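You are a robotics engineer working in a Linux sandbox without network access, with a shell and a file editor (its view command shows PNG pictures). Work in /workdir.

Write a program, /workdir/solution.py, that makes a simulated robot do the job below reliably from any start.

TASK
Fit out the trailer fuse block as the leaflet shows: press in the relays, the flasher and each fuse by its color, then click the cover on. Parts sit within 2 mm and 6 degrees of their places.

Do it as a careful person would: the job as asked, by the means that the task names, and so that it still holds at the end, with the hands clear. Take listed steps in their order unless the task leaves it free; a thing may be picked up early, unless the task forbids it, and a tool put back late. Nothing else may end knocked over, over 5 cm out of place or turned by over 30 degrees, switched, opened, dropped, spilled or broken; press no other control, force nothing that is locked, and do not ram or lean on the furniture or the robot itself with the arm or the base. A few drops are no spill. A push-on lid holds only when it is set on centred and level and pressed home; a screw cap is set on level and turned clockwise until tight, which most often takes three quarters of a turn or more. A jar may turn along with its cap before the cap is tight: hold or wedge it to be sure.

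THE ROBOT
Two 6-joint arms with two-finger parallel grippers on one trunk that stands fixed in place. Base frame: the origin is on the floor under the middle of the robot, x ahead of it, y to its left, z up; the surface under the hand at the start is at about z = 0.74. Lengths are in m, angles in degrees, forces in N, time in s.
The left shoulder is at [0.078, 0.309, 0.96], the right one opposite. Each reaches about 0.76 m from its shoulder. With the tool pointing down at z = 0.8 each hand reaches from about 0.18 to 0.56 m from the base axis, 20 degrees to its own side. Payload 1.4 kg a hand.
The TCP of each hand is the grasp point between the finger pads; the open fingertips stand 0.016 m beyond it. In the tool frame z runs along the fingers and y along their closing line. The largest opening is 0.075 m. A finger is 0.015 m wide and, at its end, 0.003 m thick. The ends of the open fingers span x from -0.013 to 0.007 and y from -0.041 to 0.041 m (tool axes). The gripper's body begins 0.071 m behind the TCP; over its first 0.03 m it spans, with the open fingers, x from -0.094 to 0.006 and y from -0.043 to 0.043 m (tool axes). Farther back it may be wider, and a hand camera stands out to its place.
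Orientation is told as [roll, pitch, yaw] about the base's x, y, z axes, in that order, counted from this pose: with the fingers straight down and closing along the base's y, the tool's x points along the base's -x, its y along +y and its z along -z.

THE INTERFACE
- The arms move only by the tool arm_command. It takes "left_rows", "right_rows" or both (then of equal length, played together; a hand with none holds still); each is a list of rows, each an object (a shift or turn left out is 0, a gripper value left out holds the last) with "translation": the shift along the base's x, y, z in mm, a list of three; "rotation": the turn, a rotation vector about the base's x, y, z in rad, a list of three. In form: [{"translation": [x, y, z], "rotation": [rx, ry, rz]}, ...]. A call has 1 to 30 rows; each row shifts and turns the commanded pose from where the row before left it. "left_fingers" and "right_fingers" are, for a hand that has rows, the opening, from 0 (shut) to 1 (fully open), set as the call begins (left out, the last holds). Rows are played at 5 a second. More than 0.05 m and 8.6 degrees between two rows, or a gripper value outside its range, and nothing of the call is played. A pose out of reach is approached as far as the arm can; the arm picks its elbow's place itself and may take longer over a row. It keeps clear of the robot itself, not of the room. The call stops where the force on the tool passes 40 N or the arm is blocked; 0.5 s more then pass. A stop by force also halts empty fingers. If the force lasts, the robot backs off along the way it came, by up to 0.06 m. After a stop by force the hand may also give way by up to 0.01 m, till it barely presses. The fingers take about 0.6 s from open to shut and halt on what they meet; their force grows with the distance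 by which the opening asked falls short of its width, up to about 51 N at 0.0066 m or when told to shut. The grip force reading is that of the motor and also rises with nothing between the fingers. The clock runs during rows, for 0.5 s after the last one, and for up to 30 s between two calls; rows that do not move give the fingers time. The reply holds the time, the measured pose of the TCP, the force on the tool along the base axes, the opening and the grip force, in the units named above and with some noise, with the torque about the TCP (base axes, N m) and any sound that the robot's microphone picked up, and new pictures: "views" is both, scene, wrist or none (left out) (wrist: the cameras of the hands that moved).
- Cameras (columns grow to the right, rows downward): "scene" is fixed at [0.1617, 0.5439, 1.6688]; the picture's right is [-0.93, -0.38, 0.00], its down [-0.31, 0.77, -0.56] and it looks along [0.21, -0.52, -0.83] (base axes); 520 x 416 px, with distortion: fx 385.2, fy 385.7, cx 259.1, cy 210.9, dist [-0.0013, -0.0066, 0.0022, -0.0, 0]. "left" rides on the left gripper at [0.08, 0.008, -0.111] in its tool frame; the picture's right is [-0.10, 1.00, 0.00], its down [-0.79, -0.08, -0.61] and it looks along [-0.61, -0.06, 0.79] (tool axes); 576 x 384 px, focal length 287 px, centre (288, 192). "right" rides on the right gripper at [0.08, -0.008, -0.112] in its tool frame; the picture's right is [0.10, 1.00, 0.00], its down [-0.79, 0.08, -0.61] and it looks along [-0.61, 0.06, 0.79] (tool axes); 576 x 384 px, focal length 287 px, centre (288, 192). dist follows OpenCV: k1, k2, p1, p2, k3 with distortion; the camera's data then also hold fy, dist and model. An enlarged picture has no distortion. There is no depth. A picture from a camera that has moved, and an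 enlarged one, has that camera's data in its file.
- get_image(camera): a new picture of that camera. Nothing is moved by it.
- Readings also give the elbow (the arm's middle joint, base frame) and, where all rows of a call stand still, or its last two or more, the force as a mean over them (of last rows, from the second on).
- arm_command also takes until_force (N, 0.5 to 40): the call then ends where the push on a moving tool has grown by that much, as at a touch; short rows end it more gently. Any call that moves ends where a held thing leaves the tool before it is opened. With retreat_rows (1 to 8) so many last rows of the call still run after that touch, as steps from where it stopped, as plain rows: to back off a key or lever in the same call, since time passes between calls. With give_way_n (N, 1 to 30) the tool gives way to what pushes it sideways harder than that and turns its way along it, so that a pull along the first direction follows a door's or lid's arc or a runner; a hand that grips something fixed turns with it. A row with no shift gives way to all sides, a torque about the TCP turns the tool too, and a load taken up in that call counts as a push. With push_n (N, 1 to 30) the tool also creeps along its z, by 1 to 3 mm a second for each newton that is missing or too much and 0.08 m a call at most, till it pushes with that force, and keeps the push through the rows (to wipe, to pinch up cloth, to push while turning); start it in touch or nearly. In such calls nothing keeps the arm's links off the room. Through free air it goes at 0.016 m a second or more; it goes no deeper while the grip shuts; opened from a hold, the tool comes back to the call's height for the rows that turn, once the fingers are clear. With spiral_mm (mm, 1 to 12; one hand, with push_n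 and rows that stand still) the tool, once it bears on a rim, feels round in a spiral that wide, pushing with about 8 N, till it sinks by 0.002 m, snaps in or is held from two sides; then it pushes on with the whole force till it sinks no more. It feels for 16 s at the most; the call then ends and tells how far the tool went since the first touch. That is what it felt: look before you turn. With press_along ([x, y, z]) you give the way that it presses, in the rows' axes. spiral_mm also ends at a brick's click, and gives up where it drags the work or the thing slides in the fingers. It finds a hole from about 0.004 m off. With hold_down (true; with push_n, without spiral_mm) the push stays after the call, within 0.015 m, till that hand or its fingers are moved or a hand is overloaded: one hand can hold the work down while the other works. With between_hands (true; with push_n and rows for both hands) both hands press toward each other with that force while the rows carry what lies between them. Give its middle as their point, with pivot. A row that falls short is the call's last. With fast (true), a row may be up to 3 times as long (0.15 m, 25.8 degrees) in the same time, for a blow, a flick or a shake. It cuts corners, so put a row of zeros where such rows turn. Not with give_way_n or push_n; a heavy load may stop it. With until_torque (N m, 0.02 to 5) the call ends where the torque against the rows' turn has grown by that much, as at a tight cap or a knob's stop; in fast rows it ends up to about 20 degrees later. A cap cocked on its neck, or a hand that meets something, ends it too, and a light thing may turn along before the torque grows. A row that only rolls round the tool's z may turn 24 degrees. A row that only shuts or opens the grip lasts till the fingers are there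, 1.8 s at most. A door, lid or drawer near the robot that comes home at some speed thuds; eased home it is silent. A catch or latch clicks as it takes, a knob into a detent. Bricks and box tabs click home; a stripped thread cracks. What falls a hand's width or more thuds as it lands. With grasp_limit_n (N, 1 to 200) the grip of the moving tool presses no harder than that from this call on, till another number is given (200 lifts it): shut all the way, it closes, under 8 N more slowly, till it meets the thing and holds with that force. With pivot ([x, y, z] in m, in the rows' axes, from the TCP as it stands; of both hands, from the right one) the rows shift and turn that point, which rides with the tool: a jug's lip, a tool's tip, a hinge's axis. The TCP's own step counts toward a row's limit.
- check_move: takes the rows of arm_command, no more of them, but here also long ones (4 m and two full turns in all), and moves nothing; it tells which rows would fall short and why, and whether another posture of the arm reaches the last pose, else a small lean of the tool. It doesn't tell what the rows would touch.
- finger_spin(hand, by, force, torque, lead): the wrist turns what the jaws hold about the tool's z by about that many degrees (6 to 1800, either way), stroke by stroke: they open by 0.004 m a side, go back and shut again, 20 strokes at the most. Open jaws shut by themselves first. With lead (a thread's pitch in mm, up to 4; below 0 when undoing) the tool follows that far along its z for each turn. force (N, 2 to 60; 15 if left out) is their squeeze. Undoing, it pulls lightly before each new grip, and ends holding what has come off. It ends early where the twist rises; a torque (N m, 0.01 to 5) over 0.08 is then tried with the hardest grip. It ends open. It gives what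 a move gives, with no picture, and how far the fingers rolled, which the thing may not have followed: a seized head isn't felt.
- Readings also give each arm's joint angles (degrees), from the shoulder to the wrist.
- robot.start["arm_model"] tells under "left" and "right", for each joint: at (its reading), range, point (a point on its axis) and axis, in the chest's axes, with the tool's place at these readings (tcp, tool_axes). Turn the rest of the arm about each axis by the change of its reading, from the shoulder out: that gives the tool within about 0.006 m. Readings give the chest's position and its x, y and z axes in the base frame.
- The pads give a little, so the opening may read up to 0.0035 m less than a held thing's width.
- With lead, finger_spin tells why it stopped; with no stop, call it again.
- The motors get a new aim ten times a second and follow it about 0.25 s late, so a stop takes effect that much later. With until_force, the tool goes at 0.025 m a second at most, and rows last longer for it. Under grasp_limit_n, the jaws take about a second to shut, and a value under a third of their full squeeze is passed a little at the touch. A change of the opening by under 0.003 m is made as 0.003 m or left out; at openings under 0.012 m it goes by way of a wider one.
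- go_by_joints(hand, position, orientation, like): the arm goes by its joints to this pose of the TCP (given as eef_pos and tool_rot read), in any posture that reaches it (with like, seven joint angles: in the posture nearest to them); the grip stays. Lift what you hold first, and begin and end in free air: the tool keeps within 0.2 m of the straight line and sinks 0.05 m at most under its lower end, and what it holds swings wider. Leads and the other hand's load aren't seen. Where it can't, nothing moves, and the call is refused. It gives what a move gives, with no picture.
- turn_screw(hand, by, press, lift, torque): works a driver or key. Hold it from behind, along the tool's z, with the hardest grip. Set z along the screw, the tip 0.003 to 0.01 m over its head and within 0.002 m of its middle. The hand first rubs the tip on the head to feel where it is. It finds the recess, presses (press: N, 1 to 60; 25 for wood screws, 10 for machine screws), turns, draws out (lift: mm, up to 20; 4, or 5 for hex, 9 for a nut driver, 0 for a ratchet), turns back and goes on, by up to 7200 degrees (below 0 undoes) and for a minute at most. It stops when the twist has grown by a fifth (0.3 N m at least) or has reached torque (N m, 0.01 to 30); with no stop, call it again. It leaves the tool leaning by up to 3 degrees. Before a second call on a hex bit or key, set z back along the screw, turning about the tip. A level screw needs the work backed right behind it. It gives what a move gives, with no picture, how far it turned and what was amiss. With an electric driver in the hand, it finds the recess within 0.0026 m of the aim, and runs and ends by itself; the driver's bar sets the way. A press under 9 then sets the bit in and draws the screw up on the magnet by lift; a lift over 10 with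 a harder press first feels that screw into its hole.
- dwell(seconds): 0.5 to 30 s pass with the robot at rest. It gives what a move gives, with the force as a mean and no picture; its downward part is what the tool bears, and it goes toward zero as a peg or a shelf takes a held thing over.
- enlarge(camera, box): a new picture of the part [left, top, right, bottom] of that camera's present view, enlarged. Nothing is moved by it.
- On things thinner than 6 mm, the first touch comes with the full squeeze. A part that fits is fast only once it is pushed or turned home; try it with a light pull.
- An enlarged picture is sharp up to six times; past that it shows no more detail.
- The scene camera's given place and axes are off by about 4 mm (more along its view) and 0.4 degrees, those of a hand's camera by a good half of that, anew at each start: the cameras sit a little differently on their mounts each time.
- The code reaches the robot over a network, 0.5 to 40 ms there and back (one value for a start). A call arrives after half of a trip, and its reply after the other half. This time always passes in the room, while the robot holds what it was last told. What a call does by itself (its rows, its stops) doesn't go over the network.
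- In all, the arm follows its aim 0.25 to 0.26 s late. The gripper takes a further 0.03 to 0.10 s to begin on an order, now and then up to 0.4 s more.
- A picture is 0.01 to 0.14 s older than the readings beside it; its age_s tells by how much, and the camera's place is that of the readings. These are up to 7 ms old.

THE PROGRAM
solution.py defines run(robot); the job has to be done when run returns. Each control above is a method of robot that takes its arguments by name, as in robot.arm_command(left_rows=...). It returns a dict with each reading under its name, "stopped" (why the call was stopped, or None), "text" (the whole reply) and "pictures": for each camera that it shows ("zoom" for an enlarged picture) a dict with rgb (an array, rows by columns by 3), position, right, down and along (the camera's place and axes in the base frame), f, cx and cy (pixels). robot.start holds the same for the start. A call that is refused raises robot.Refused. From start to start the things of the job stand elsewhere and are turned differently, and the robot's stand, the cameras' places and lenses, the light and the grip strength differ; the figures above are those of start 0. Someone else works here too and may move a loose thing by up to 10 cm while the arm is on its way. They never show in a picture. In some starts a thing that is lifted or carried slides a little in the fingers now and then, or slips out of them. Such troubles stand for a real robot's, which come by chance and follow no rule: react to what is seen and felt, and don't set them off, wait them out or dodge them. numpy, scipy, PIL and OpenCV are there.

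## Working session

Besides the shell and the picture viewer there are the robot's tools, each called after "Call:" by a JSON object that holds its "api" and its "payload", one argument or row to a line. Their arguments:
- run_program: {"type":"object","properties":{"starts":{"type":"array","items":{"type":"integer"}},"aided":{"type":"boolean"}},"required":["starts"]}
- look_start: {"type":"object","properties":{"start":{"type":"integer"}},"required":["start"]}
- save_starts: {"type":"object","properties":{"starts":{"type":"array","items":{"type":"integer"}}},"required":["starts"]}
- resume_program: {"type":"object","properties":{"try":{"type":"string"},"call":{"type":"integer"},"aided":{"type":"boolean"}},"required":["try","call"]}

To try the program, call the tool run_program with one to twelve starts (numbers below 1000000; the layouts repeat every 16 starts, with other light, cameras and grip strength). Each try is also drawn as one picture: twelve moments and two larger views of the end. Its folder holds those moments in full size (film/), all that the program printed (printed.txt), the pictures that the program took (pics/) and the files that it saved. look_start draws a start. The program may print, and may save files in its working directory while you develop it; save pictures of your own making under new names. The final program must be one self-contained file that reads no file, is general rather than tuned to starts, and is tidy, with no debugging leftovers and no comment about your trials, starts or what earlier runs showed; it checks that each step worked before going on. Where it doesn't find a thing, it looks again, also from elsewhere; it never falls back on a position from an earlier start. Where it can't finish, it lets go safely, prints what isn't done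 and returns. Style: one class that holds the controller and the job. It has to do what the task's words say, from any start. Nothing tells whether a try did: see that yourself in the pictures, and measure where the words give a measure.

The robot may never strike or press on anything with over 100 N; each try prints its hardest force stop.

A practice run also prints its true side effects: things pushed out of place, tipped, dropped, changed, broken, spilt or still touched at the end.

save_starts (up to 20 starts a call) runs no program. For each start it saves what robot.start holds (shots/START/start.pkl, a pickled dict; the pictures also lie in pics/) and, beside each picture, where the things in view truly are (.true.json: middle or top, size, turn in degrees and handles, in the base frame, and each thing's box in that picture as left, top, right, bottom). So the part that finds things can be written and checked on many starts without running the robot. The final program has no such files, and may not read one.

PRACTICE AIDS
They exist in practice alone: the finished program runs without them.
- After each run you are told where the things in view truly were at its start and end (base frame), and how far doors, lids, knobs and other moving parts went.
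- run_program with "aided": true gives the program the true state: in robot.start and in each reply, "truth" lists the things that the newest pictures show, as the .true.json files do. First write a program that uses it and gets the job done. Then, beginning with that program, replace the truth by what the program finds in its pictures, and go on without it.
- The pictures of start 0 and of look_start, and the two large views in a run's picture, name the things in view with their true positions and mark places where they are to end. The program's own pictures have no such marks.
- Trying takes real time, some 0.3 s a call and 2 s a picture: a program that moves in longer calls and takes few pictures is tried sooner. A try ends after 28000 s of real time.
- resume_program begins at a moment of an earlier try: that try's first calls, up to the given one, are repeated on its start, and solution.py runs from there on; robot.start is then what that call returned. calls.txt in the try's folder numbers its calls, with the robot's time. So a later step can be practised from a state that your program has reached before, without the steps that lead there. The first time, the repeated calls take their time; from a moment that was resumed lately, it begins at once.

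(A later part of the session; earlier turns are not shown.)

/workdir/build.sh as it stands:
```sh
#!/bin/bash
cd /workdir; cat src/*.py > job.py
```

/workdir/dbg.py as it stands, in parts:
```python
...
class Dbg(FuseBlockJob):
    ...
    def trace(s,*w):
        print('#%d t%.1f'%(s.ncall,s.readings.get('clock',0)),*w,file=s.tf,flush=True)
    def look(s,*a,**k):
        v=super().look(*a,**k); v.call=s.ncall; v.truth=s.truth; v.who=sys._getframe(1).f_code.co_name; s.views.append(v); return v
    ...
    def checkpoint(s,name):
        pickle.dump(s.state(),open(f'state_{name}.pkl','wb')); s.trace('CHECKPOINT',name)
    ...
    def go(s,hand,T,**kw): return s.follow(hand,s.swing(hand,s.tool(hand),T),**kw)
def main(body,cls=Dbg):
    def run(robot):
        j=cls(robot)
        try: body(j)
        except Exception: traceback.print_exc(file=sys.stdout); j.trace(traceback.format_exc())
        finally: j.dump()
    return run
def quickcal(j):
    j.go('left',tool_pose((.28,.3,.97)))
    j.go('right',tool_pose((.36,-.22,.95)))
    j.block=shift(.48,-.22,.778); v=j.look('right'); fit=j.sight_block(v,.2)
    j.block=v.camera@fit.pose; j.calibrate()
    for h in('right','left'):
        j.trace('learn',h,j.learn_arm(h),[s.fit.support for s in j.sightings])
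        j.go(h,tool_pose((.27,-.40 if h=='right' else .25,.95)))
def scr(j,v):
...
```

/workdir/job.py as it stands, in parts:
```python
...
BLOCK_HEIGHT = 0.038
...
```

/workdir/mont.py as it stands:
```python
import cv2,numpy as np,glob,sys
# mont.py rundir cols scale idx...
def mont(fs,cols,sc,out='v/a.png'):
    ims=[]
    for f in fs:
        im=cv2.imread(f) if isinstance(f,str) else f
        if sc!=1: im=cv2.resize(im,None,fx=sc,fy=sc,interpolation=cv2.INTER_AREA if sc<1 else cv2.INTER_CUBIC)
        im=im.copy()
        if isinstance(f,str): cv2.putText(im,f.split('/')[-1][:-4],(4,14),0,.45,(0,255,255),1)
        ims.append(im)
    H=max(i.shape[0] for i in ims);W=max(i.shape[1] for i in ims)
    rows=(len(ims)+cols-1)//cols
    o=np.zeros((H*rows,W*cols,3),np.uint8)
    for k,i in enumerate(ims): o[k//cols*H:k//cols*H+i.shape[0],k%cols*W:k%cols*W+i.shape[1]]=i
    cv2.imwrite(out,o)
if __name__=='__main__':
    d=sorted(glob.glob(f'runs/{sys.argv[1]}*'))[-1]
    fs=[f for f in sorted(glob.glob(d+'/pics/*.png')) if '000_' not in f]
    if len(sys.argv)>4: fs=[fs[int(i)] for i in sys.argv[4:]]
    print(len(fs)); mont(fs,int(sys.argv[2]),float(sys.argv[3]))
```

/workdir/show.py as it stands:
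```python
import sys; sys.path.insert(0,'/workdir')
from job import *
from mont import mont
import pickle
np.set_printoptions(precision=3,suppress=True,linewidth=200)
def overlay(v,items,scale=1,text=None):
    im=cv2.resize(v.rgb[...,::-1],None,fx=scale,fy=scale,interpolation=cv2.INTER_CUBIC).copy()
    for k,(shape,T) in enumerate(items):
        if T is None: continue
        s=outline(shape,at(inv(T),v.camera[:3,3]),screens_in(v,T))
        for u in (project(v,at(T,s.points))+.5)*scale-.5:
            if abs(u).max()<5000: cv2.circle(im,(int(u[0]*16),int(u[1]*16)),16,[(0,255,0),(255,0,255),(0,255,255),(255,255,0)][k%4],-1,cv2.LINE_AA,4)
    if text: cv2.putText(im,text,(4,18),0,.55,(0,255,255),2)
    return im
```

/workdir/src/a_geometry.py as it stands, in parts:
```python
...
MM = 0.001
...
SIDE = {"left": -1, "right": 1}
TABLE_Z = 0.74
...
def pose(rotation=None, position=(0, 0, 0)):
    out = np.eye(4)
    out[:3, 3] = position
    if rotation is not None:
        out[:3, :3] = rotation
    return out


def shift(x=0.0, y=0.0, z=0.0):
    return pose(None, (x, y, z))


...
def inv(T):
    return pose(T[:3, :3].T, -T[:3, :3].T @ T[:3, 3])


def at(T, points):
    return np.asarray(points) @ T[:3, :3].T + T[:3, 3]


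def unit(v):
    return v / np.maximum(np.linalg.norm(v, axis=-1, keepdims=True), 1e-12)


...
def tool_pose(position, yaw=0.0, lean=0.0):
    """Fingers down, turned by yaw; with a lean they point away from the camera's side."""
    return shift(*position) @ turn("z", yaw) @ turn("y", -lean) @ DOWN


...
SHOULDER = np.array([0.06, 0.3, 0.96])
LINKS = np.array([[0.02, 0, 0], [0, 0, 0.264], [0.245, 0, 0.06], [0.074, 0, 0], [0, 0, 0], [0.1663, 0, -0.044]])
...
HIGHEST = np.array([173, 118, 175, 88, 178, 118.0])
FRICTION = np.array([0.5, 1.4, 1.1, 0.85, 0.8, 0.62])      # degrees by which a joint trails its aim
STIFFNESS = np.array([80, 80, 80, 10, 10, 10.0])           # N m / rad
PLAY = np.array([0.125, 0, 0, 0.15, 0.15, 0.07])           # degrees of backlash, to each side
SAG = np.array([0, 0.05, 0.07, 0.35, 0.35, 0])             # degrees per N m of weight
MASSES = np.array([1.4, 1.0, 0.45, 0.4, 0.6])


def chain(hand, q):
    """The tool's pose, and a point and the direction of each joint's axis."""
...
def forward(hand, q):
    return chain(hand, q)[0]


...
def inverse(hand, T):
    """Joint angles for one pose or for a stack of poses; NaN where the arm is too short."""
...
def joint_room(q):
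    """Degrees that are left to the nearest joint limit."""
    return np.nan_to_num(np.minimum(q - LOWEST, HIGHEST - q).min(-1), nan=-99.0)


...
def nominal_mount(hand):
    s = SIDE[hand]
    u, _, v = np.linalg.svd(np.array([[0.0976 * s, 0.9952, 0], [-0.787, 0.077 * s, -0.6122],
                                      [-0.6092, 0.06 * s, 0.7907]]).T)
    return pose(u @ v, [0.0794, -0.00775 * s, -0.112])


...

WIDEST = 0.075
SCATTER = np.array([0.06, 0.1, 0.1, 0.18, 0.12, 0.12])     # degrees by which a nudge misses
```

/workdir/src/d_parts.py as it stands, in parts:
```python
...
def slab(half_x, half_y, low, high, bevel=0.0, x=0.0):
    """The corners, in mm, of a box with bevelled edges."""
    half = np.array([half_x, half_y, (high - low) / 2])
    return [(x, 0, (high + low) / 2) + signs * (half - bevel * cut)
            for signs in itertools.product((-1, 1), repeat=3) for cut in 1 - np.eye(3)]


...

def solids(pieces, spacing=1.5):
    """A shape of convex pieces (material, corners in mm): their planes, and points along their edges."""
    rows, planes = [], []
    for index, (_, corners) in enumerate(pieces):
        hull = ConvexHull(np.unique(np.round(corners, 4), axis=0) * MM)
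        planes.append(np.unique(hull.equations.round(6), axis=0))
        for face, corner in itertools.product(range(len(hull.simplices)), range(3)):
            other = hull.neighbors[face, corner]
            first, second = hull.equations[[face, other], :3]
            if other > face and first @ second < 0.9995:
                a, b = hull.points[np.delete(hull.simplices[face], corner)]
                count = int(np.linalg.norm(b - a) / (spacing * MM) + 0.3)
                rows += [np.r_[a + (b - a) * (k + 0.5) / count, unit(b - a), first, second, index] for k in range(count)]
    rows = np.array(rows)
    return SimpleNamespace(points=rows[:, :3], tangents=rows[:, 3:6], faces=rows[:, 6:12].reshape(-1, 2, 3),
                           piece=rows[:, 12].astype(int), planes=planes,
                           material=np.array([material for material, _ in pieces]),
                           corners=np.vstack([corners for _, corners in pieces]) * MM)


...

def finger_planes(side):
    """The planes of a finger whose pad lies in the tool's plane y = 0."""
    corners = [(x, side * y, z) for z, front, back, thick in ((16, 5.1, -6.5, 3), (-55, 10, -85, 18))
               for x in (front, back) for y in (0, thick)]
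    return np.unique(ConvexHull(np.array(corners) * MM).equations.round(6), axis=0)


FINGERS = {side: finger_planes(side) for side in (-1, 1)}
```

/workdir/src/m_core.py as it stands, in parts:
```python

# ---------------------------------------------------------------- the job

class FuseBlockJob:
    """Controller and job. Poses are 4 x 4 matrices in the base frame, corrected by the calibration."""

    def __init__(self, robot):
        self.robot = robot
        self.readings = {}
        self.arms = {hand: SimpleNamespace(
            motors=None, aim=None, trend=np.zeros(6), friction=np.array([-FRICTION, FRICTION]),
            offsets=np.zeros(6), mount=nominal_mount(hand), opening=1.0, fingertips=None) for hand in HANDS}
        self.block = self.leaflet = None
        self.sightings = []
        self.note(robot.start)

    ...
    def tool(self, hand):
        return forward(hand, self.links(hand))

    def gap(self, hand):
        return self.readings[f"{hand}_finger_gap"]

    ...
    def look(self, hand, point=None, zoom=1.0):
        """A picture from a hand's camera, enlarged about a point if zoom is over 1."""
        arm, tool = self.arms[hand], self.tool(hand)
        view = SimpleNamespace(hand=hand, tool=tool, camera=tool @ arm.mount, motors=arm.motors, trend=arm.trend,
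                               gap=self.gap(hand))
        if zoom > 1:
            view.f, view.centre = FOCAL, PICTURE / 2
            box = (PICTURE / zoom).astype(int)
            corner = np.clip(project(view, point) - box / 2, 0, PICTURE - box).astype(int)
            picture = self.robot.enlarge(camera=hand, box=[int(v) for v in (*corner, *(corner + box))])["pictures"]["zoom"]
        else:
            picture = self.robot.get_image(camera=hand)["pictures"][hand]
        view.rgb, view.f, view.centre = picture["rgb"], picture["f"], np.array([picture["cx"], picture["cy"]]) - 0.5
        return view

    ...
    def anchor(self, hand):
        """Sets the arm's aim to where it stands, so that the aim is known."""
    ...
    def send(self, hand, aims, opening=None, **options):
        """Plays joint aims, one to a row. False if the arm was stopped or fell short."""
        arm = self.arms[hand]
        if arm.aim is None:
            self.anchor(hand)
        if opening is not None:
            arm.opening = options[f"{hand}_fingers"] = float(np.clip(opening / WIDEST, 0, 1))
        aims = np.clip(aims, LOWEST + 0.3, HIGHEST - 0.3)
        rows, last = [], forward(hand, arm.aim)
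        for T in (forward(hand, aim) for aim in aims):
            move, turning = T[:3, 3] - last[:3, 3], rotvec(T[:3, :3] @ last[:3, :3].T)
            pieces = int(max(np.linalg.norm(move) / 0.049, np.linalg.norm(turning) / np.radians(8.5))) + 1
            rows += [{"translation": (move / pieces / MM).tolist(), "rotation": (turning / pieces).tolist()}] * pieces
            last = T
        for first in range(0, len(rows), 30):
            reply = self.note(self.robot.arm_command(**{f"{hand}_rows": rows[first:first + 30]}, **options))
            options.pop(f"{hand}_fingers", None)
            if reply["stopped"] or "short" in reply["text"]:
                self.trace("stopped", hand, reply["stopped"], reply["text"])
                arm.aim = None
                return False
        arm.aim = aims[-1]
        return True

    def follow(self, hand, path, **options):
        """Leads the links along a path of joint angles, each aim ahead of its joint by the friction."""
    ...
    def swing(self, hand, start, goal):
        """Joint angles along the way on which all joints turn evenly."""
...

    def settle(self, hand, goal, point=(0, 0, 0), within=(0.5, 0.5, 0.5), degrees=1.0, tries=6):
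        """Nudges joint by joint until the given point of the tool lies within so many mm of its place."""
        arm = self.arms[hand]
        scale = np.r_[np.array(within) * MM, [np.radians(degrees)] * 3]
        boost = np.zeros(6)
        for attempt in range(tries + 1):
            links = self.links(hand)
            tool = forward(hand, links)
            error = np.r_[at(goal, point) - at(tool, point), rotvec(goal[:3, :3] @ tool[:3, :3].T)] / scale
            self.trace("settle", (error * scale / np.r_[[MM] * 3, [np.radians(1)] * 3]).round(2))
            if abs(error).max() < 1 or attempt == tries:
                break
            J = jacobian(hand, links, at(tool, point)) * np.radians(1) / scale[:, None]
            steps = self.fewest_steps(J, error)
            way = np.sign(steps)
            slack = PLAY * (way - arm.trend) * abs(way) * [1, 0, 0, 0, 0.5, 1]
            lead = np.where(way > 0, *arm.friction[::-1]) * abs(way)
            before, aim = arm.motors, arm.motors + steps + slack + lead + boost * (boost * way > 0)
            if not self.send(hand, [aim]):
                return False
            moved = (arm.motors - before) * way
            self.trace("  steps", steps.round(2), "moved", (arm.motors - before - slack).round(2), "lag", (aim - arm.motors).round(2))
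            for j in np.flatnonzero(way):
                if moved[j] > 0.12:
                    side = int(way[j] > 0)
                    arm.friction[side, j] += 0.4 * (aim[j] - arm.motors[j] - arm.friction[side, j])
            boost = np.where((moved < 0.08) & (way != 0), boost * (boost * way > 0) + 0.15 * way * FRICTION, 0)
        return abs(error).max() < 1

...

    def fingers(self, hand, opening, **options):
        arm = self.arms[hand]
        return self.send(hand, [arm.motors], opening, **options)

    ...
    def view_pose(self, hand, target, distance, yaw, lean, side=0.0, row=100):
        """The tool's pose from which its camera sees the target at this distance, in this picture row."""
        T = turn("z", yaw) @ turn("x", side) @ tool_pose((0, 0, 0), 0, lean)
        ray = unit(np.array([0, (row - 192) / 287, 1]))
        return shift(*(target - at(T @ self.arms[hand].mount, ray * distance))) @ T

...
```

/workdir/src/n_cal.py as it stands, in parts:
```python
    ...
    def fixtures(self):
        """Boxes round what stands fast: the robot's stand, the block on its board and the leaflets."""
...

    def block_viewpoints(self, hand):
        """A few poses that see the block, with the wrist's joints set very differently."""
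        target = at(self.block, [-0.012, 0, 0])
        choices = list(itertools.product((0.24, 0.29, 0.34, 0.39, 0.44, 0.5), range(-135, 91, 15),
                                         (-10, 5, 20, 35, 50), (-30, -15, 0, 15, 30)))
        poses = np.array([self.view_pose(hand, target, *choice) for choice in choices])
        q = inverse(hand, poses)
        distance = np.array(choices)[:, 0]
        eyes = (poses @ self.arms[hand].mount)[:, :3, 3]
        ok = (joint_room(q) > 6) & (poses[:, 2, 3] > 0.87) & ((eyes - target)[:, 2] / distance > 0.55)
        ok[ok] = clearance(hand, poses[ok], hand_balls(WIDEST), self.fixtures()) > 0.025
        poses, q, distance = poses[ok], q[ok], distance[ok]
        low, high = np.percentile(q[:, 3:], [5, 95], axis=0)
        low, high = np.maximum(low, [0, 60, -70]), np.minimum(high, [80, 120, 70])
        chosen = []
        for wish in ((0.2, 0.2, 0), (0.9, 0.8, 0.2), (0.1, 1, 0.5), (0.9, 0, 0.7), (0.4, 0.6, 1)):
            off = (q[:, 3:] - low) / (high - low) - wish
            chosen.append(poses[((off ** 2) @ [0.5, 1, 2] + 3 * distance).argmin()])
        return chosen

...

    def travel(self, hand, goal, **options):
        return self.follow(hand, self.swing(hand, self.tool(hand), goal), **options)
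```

View /workdir/v/a.png

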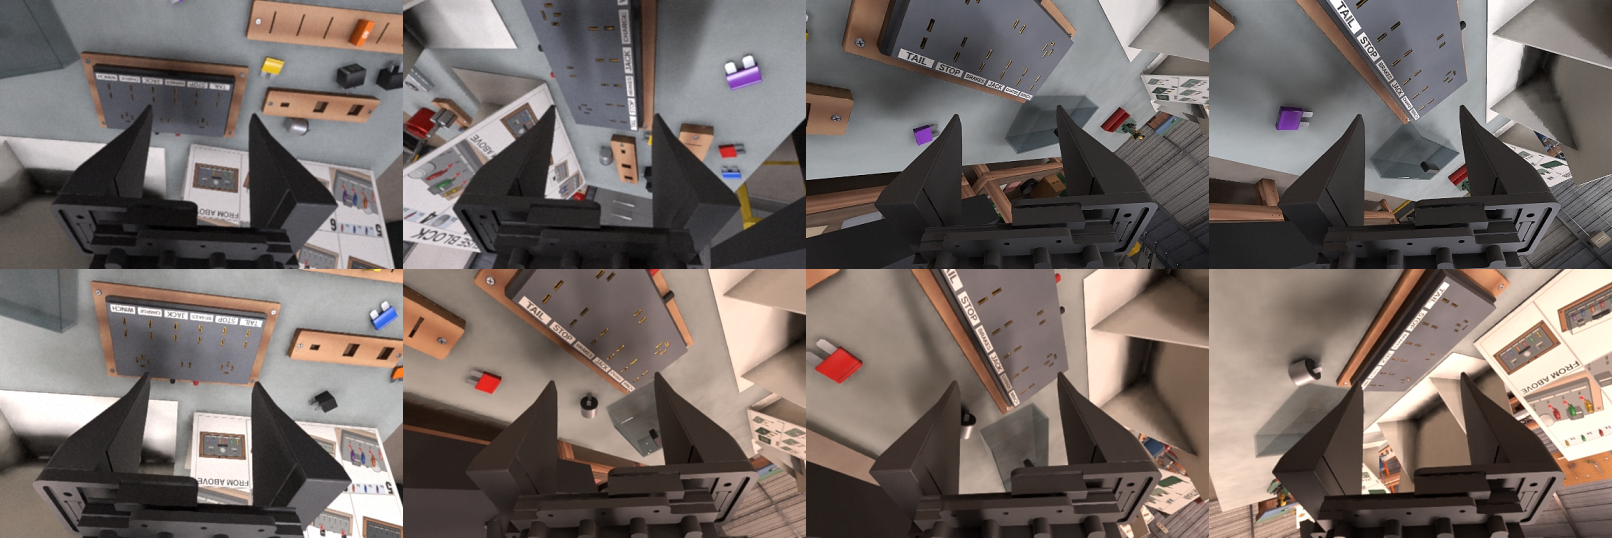

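```bash
cd /workdir; cat > src/c_room.py <<'E'

# ---------------------------------------------------------------- room for the hands

def box(T, size):
    return SimpleNamespace(pose=T, inverse=inv(T), half=np.asarray(size, float) / 2)


def shape_box(shape, T):
    low, high = shape.corners.min(0), shape.corners.max(0)
    return box(T @ shift(*(low + high) / 2), high - low)


def box_distance(one, points):
    out = abs(at(one.inverse, points)) - one.half
    return np.linalg.norm(np.maximum(out, 0), axis=-1) + np.minimum(out.max(-1), 0)


def hand_balls(gap):
    """Balls (x, y, z, radius) in the tool's frame that fill the fingers, the gripper and its camera."""
    balls = []
    for z, back in ((14.5, -6), (8, -12), (0, -19), (-10, -29), (-20, -40), (-30, -54), (-40, -71), (-50, -88),
                    (-66, -88)):
        radius = 1.5 + 0.105 * (14.5 - z)
        front = 5 + 0.06 * (16 - z) - radius
        for x in np.linspace(front, back, int((front - back) / (6 + radius)) + 2):
            balls += [(x, s * (gap / MM / 2 + radius), z, radius) for s in (-1, 1)]
    balls += [(x, y, -86, 16) for x in (-80, -44, -8) for y in (-30, 0, 30)]
    balls += [(-44, 0, -120, 34), (-44, 0, -166, 48), (88, 0, -120, 24), (50, 0, -128, 12), (15, 0, -130, 12)]
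    return np.array(balls) * MM


def placed(poses, balls):
    """The centres of the balls for each of a stack of poses."""
    return balls[:, :3] @ poses[:, :3, :3].transpose(0, 2, 1) + poses[:, None, :3, 3]


def clearance(hand, poses, balls, boxes):
    """For a stack of tool poses, the least distance of the hand and the wrist from the boxes."""
    wrist = poses[:, :3, 3] - LINKS[5, 0] * poses[:, :3, 2] + LINKS[5, 2] * poses[:, :3, 0]
    across = unit(np.cross([0, 0, 1.0], wrist - SHOULDER * [1, -SIDE[hand], 1]))
    motor = wrist + 0.06 * unit(np.cross(poses[:, :3, 2], across))
    centres, radii = np.concatenate([placed(poses, balls), motor[:, None]], 1), np.r_[balls[:, 3], 0.04]
    least = np.full(len(poses), 1.0)
    for one in boxes:
        near = box_distance(one, poses[:, :3, 3]) < np.minimum(least, 0.06) + 0.26
        if near.any():
            least[near] = np.minimum(least[near], (box_distance(one, centres[near]) - radii).min(1))
    return least


def arm_balls(hand, q):
    """Balls in the base frame that fill the whole arm."""
    T, joints, _ = chain(hand, q)
    links = [(*(a + (b - a) * t), 0.05) for a, b in zip(joints[1:4], joints[2:5]) for t in (0.25, 0.5, 0.75, 1)]
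    return np.vstack([links, np.c_[at(T, COARSE_HAND[:, :3]), COARSE_HAND[:, 3]]])


def ball_distance(first, second):
    return (np.linalg.norm(first[:, None, :3] - second[:, :3], axis=2) - first[:, 3:] - second[:, 3]).min()


COARSE_HAND = np.array([(0, 0, 5, 35), (-25, 0, -40, 48), (-44, 0, -90, 60), (-44, 0, -150, 50), (85, 0, -120, 30),
                        (30, 0, -128, 20)]) * MM
TABLE = box(shift(0.5, 0, TABLE_Z - 0.1), (3, 3, 0.2))
STAND = [box(shift(0.04, 0, 0.83), (0.26, 0.89, 0.085))] + [box(shift(0.06, y, 0.95), (0.13, 0.12, 0.3))
                                                            for y in (-0.3, 0.3)]
LEAFLET_LEAN = 25
E
python3 - <<'E'
s=open('/workdir/src/a_geometry.py').read()
s=s[:s.index('\nWIDEST = 0.075')]
s=s.replace('FRICTION = np.array([0.5, 1.4, 1.1, 0.85, 0.8, 0.62]) ','FRICTION = np.array([0.5, 1.1, 1.1, 0.95, 0.8, 0.7])  ')
s=s.replace('MASSES = np.array([1.4, 1.0, 0.45, 0.4, 0.6])\n','MASSES = np.array([1.4, 1.0, 0.45, 0.4, 0.6])\nWIDEST = 0.075\n')
open('/workdir/src/a_geometry.py','w').write(s)
s=open('/workdir/src/m_core.py').read()
a=s.index('    def settle(');b=s.index('    def fingers(')
s=s[:a]+'''    def nudge(self, hand, goal, free=True):
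        """One small step to a pose. In free air, what the joints fall short by tells their friction."""
        arm = self.arms[hand]
        if arm.aim is None:
            self.anchor(hand)
        wanted = np.nan_to_num(inverse(hand, goal) - self.links(hand))
        way = np.sign(wanted) * (abs(wanted) > 0.07)
        slack = PLAY * (way - arm.trend) * abs(way) * [1, 0, 0, 0, 0.5, 1]
        aim = np.where(way != 0, arm.motors + wanted + slack + np.where(way > 0, *arm.friction[::-1]), arm.aim)
        if not self.send(hand, [aim]):
            return False
        self.trace("  nudge", hand, wanted.round(2), "left", (inverse(hand, goal) - self.links(hand)).round(2),
                   "lag", (aim - arm.motors).round(2))
        for j in np.flatnonzero(way * free):
            side = int(way[j] > 0)
            lag = arm.friction[side, j] + 0.5 * (aim[j] - arm.motors[j] - arm.friction[side, j])
            arm.friction[side, j] = way[j] * np.clip(way[j] * lag, 0.1, 2.5 * FRICTION[j])
        return True

    def approach(self, hand, goal, back, steps=(0.016, 0.007, 0.0025, 0), within=1.5 * MM):
        """Comes to a pose against the direction back, in shrinking steps that keep the joints sliding."""
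        for distance in steps:
            if not self.nudge(hand, shift(*back * distance) @ goal, free=distance > 0.002):
                return False
        for _ in range(3):
            miss = at(self.tool(hand), TIP) - at(goal, TIP)
            self.trace("approach", hand, (miss / MM).round(1))
            if abs(miss).max() < within:
                return True
            self.nudge(hand, goal, free=False)
        return np.linalg.norm(at(self.tool(hand), TIP) - at(goal, TIP)) < 2.5 * within

    def travel(self, hand, goal, opening=None, beside=False):
        """Goes to a pose by the lowest way that keeps clear of the bench; the other arm makes room unless beside."""
        arm, start = self.arms[hand], self.tool(hand)
        balls = hand_balls(max(self.gap(hand), opening or 0))
        if arm.load:
            balls = np.vstack([balls, np.c_[at(arm.held, arm.load.shape.hull), np.full(len(arm.load.shape.hull), MM)]])
        boxes, ways = self.obstacles(), []
        needed = min(0.022, *(clearance(hand, np.array([start, goal]), balls, boxes) - 0.002))
        raised = [[shift(z=max(0, level - T[2, 3])) @ T for T in (start, goal)] for level in (0.85, 0.89, 0.94, 1.0)]
        for stops in [[]] + raised + [[raised[k][0], REST[hand], raised[k][1]] for k in (0, 2)]:
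            stops = [start] + [T for T in stops if joint_room(inverse(hand, T)) > 1] + [goal]
            path = np.vstack([self.swing(hand, a, b) for a, b in zip(stops, stops[1:]) if not np.allclose(a, b)]
                             or [inverse(hand, goal)])
            fine = np.vstack([path, (path + np.vstack([self.links(hand), path[:-1]])) / 2])
            ways.append((clearance(hand, np.array([forward(hand, q) for q in fine]), balls, boxes).min(), path))
            if ways[-1][0] >= needed:
                break
        room, path = max(ways, key=lambda way: way[0])
        self.trace("travel", hand, goal[:3, 3].round(3), "ways", len(ways), "rows", len(path), "room %.3f %.3f" % (room, needed))
        if room < min(0.006, needed):
            return False
        other = OTHER[hand]
        there = arm_balls(other, self.links(other))
        if not beside and min(ball_distance(arm_balls(hand, q), there) for q in path) < 0.04:
            self.travel(other, AWAY[other], beside=True)
        return self.follow(hand, path, opening=opening)

'''+s[b:]
s=s.replace("offsets=np.zeros(6), mount=nominal_mount(hand), opening=1.0, fingertips=None) for hand in HANDS}","offsets=np.zeros(6), mount=nominal_mount(hand), fingertips=None, load=None, held=None) for hand in HANDS}")
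s=s.replace('arm.opening = options[','options[')
s=s.replace('''        self.sightings = []
''','''        self.sightings, self.racks, self.parts = [], [], []
''')
s=s.replace('''                               gap=self.gap(hand))
''','''                               screens=[(self.tool(h) @ shift(y=side * self.gap(h) / 2), FINGERS[side])
                                        for h in HANDS for side in (-1, 1)])
        view.screens.append((tool, GRIPPER))
''')
s=s.replace('''self.trace("stopped", hand, reply["stopped"], reply["text"])''','''self.trace("stopped", hand, reply["stopped"], [l for l in reply["text"].split("\\n") if "short" in l])''')
s=s.replace('''# ---------------------------------------------------------------- the job
''','''# ---------------------------------------------------------------- the job

OTHER = {"left": "right", "right": "left"}
REST = {hand: tool_pose((0.29, -0.3 * SIDE[hand], 0.95)) for hand in HANDS}
AWAY = {hand: tool_pose((0.24, -0.46 * SIDE[hand], 0.96), -40 * SIDE[hand]) for hand in HANDS}
TIP = np.array([-0.0007, 0, 0.016])

''')
open('/workdir/src/m_core.py','w').write(s)
s=open('/workdir/src/n_cal.py').read()
s=s[:s.index('    def travel(')]
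s=s.replace('''    def block_viewpoints''','''    def obstacles(self, but=None):
        lying = [shape_box(part.shape, part.pose) for part in self.parts if part.pose is not None and part is not but]
        return [TABLE] + self.fixtures() + self.racks + lying

    def block_viewpoints''')
s+='''    def viewpoint(self, hand, target, distances, rows=(90,)):
        """The pose from which the hand's camera looks down on the target most steeply, or None."""
        choices = np.array(list(itertools.product(distances, range(-90, 91, 15), (-25, -15, -5, 5, 15, 30), (0,), rows)))
        poses = np.array([self.view_pose(hand, target, *choice) for choice in choices])
        q = inverse(hand, poses)
        steep = unit((poses @ self.arms[hand].mount)[:, :3, 3] - target)[:, 2]
        cost = 6 * (1 - steep) + abs(choices[:, 1]) / 200 + 5 * abs(choices[:, 0] - distances[0])
        ok = joint_room(q) > 6
        ok[ok] = clearance(hand, poses[ok], hand_balls(self.gap(hand)), self.obstacles()) > 0.025
        return poses[ok][cost[ok].argmin()] if ok.any() else None

'''
open('/workdir/src/n_cal.py','w').write(s)
s=open('/workdir/src/d_parts.py').read()
a=s.index('def finger_planes')
s=s[:a]+'''def planes_of(corners):
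    return np.unique(ConvexHull(np.array(corners) * MM).equations.round(6), axis=0)


FINGERS = {side: planes_of([(x, side * y, z) for z, front, back, thick in ((16, 5.1, -6.5, 3), (-55, 10, -85, 18))
                            for x in (front, back) for y in (0, thick)]) for side in (-1, 1)}
GRIPPER = planes_of(slab(54, 54, -110, -56, x=-42))
'''
s=s.replace('''        hull = ConvexHull(np.unique(np.round(corners, 4), axis=0) * MM)
        planes.append(np.unique(hull.equations.round(6), axis=0))
''','''        hull = ConvexHull(np.unique(np.round(corners, 4), axis=0) * MM)
        planes.append(planes_of(corners))
''')
a=s.index('def planes_of');b=s.index('FINGERS = ')
po=s[a:b]; s=s[:a]+s[b:]
s=s.replace('def solids(',po+'def solids(')
s=s.replace('''    rows = np.array(rows)
    return SimpleNamespace(points=rows[:, :3], tangents''','''    rows, corners = np.array(rows), np.vstack([corners for _, corners in pieces]) * MM
    extreme = (corners @ np.array(list(itertools.product((-1, 0.01, 1), repeat=3))).T).argmax(0)
    return SimpleNamespace(points=rows[:, :3], tangents''').replace('''corners=np.vstack([corners for _, corners in pieces]) * MM)''','''corners=corners, hull=corners[np.unique(extreme)])''')
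open('/workdir/src/d_parts.py','w').write(s)
s=open('/workdir/dbg.py').read()
s=s.replace('''        j.go(h,tool_pose((.27,-.40 if h=='right' else .25,.95)))''','')
open('/workdir/dbg.py','w').write(s)
E
./build.sh; cat > solution.py <<'E'
import sys; sys.path.insert(0,'/workdir')
from dbg import *
def body(j):
    quickcal(j); j.checkpoint('cal')
    for h,dx,dy in(('left',.04,.12),('left',.04,.32),('left',-.13,.32),('left',-.13,.12),('right',-.13,-.05),('right',-.1,-.28),('right',.04,-.28)):
        P=at(j.block,[dx,dy,-BLOCK_HEIGHT])
        T=j.viewpoint(h,P,(.34,.3,.38))
        if T is None: j.trace('none',h,dx,dy); continue
        j.travel(h,T,opening=0.); v=j.look(h)
        if dy<-.2:
            c=[t for t in j.robot.start['truth']+j.truth if t['name']=='fuse cover']
            if c: j.look(h,np.array(c[0]['centre']),1.6)
run=main(body)
E
python3 -c "import job"
```

```text
(no output)
```

Call:
{"api": "run_program", "payload": {
  "starts": [9,12,2,5],
  "aided": true
}}

```text
start 9: the program ran to its end; ended at 56 s after 50 calls; force stops 0; side effects: none; picture: runs/015_start9/film.png
truly, at the start (base frame, m): maxi fuse middle [0.527, -0.13, 0.744], turned 175.0 degrees; maxi fuse middle [0.536, 0.107, 0.744], turned 149.0 degrees; maxi fuse middle [0.465, -0.135, 0.763], turned -90.0 degrees; maxi fuse middle [0.384, -0.008, 0.744], turned 159.0 degrees; maxi fuse middle [0.525, 0.039, 0.744], turned 79.0 degrees; maxi fuse middle [0.403, -0.213, 0.744], turned -63.0 degrees; cube relay middle [0.585, 0.047, 0.765], turned -90.0 degrees; cube relay middle [0.585, -0.015, 0.765], turned -90.0 degrees; flasher can middle [0.422, -0.314, 0.755], turned -129.0 degrees; fuse cover middle [0.541, -0.548, 0.776], turned 42.0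 degrees
truly, at the end (base frame, m): maxi fuse middle [0.527, -0.13, 0.744], turned 175.0 degrees; maxi fuse middle [0.536, 0.107, 0.744], turned 149.0 degrees; maxi fuse middle [0.465, -0.135, 0.763], turned -90.0 degrees; maxi fuse middle [0.384, -0.008, 0.744], turned 159.0 degrees; maxi fuse middle [0.525, 0.039, 0.744], turned 79.0 degrees; maxi fuse middle [0.403, -0.213, 0.744], turned -63.0 degrees; cube relay middle [0.585, 0.047, 0.765], turned -90.0 degrees; cube relay middle [0.585, -0.015, 0.765], turned -90.0 degrees; flasher can middle [0.422, -0.314, 0.755], turned -129.0 degrees; fuse cover middle [0.541, -0.548, 0.776], turned 42.0 degrees; motor leaflet middle [0.816, -0.5, 0.873], turned 90.0 degrees
real 122 s

start 12: the program ran to its end; ended at 57 s after 52 calls; force stops 0; side effects: none; picture: runs/015_start12/film.png
truly, at the start (base frame, m): maxi fuse middle [0.265, 0.091, 0.763], turned -90.0 degrees; maxi fuse middle [0.199, 0.248, 0.744], turned 85.0 degrees; maxi fuse middle [0.213, -0.059, 0.744], turned -142.0 degrees; maxi fuse middle [0.191, 0.175, 0.744], turned 125.0 degrees; maxi fuse middle [0.268, 0.32, 0.744], turned 34.0 degrees; maxi fuse middle [0.196, 0.059, 0.744], turned -35.0 degrees; cube relay middle [0.326, 0.291, 0.754], turned -120.0 degrees; cube relay middle [0.345, 0.187, 0.758], turned 138.0 degrees; flasher can middle [0.309, -0.008, 0.755], turned 86.0 degrees; fuse cover middle [0.437, -0.429, 0.776], turned -96.0 degrees; fuse leaflet middle [0.659, 0.11, 0.873], turned -93.0 degrees
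truly, at the end (base frame, m): maxi fuse middle [0.265, 0.091, 0.763], turned -90.0 degrees; maxi fuse middle [0.199, 0.248, 0.744], turned 85.0 degrees; maxi fuse middle [0.213, -0.059, 0.744], turned -142.0 degrees; maxi fuse middle [0.191, 0.175, 0.744], turned 125.0 degrees; maxi fuse middle [0.268, 0.32, 0.744], turned 34.0 degrees; maxi fuse middle [0.196, 0.059, 0.744], turned -35.0 degrees; cube relay middle [0.326, 0.291, 0.754], turned -120.0 degrees; cube relay middle [0.345, 0.187, 0.758], turned 138.0 degrees; flasher can middle [0.309, -0.008, 0.755], turned 86.0 degrees; fuse cover middle [0.437, -0.429, 0.776], turned -96.0 degrees; motor leaflet middle [0.616, -0.35, 0.873], turned 90.0 degrees; fuse leaflet middle [0.659, 0.11, 0.873], turned -93.0 degrees; end plate middle [0.82, -0.43, 0.747], turned 65.0 degrees
real 140 s

start 2: the program ran to its end; ended at 55 s after 52 calls; force stops 0; side effects: none; picture: runs/015_start2/film.png
truly, at the start (base frame, m): maxi fuse middle [0.355, 0.156, 0.744], turned -69.0 degrees; maxi fuse middle [0.543, 0.328, 0.744], turned 21.0 degrees; maxi fuse middle [0.462, -0.057, 0.744], turned -60.0 degrees; maxi fuse middle [0.469, 0.188, 0.744], turned 67.0 degrees; maxi fuse middle [0.435, 0.325, 0.744], turned -9.0 degrees; maxi fuse middle [0.44, 0.015, 0.744], turned 151.0 degrees; cube relay middle [0.486, 0.245, 0.754], turned 149.0 degrees; cube relay middle [0.535, 0.185, 0.765], turned -90.0 degrees; flasher can middle [0.353, 0.084, 0.755], turned -111.0 degrees; fuse cover middle [0.478, -0.345, 0.776], turned -45.0 degrees
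truly, at the end (base frame, m): maxi fuse middle [0.355, 0.156, 0.744], turned -69.0 degrees; maxi fuse middle [0.543, 0.328, 0.744], turned 21.0 degrees; maxi fuse middle [0.462, -0.057, 0.744], turned -60.0 degrees; maxi fuse middle [0.469, 0.188, 0.744], turned 67.0 degrees; maxi fuse middle [0.435, 0.325, 0.744], turned -9.0 degrees; maxi fuse middle [0.44, 0.015, 0.744], turned 151.0 degrees; cube relay middle [0.486, 0.245, 0.754], turned 149.0 degrees; cube relay middle [0.535, 0.185, 0.765], turned -90.0 degrees; flasher can middle [0.353, 0.084, 0.755], turned -111.0 degrees; fuse cover middle [0.478, -0.345, 0.776], turned -45.0 degrees; motor leaflet middle [0.766, -0.3, 0.873], turned 90.0 degrees; fuse leaflet middle [0.788, 0.167, 0.873], turned -83.0 degrees
real 124 s

start 5: the program ran to its end; ended at 63 s after 52 calls; force stops 0; side effects: none; picture: runs/015_start5/film.png
truly, at the start (base frame, m): maxi fuse middle [0.289, 0.106, 0.744], turned 0.0 degrees; maxi fuse middle [0.365, 0.227, 0.744], turned -142.0 degrees; maxi fuse middle [0.384, -0.112, 0.744], turned 73.0 degrees; maxi fuse middle [0.428, 0.125, 0.744], turned -14.0 degrees; maxi fuse middle [0.305, 0.205, 0.744], turned -102.0 degrees; maxi fuse middle [0.383, 0.005, 0.763], turned -85.0 degrees; cube relay middle [0.469, 0.228, 0.754], turned -165.0 degrees; cube relay middle [0.584, 0.11, 0.754], turned -156.0 degrees; flasher can middle [0.533, 0.024, 0.755], turned -105.0 degrees; fuse cover middle [0.422, -0.45, 0.776], turned -18.0 degrees
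truly, at the end (base frame, m): maxi fuse middle [0.289, 0.106, 0.744], turned 0.0 degrees; maxi fuse middle [0.365, 0.227, 0.744], turned -142.0 degrees; maxi fuse middle [0.384, -0.112, 0.744], turned 73.0 degrees; maxi fuse middle [0.428, 0.125, 0.744], turned -14.0 degrees; maxi fuse middle [0.305, 0.205, 0.744], turned -102.0 degrees; maxi fuse middle [0.383, 0.005, 0.763], turned -85.0 degrees; cube relay middle [0.584, 0.11, 0.754], turned -156.0 degrees; flasher can middle [0.533, 0.024, 0.755], turned -105.0 degrees; fuse cover middle [0.422, -0.45, 0.776], turned -18.0 degrees; motor leaflet middle [0.716, -0.4, 0.873], turned 90.0 degrees; fuse leaflet middle [0.76, 0.043, 0.873], turned -90.0 degrees
real 143 s
```

```bash
cd /workdir; grep -h -E "travel|stopped|none|Trace|Error" runs/015_start12/trace.txt | cut -c1-200; grep -E "stopped|none|learn" runs/015_*/trace.txt | cut -c1-200; python3 - <<'E'
from show import *
out=[]
for s in(9,12):
    V=[v for v in pickle.load(open(f'runs/015_start{s}/views.pkl','rb')) if v.who=='body']
    out+=[overlay(v,[]) for v in V][:8]
mont(out,4,.75)
E
```

```text
#5 t3.9 travel right [ 0.354 -0.178  0.88 ] ways 1 rows 14 room 0.078 0.022
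#8 t8.0 travel right [ 0.385 -0.121  0.889] ways 1 rows 6 room 0.079 0.022
#11 t10.5 travel right [ 0.326 -0.12   0.875] ways 1 rows 6 room 0.068 0.022
#14 t12.9 travel right [ 0.381 -0.172  0.886] ways 1 rows 15 room 0.026 0.022
#17 t17.3 travel right [ 0.372 -0.129  0.89 ] ways 1 rows 4 room 0.031 0.022
#20 t19.3 travel left [ 0.37  -0.086  0.879] ways 1 rows 17 room 0.046 0.022
#20 t19.3 travel right [ 0.24 -0.46  0.96] ways 1 rows 11 room 0.040 0.022
#24 t27.9 travel left [ 0.344 -0.123  0.886] ways 1 rows 6 room 0.082 0.022
#27 t30.8 travel left [ 0.329 -0.113  0.879] ways 1 rows 4 room 0.083 0.022
#30 t33.0 travel left [ 0.391 -0.08   0.874] ways 1 rows 8 room 0.040 0.022
#33 t36.5 travel left [ 0.326 -0.119  0.879] ways 1 rows 8 room 0.044 0.022
#36 t40.2 travel left [0.441 0.008 0.942] ways 1 rows 10 room 0.063 0.022
#38 t45.1 travel left [0.445 0.176 0.906] ways 1 rows 11 room 0.029 0.022
#40 t48.2 travel left [0.302 0.183 0.942] ways 1 rows 4 room 0.045 0.022
#42 t49.6 travel left [ 0.291 -0.001  0.942] ways 1 rows 5 room 0.123 0.022
#44 t51.2 travel right [ 0.29  -0.191  0.945] ways 1 rows 8 room 0.040 0.022
#46 t53.4 travel right [ 0.312 -0.414  0.945] ways 1 rows 6 room 0.067 0.022
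#49 t55.2 travel right [ 0.419 -0.429  0.947] ways 1 rows 5 room 0.025 0.022
runs/015_start12/trace.txt:#20 t19.3 learn right True [290, 277, 218, 269, 261, 271]
runs/015_start12/trace.txt:#36 t40.2 learn left True [290, 277, 218, 269, 261, 271, 234, 225, 290, 278, 300]
runs/015_start2/trace.txt:#20 t19.2 learn right True [147, 297, 236, 294, 220, 232]
runs/015_start2/trace.txt:#36 t39.5 learn left True [147, 297, 236, 294, 220, 232, 209, 283, 268, 282]
runs/015_start5/trace.txt:#20 t19.7 learn right True [154, 249, 245, 272, 304, 277]
runs/015_start5/trace.txt:#36 t42.7 learn left True [154, 249, 245, 272, 304, 277, 248, 257, 308, 306, 288]
runs/015_start9/trace.txt:#20 t18.1 learn right True [162, 262, 190, 303, 253, 267]
runs/015_start9/trace.txt:#36 t34.6 learn left False [162, 262, 190, 303, 253, 267, 300, 308]
runs/015_start9/trace.txt:#36 t34.6 none left 0.04 0.12
```

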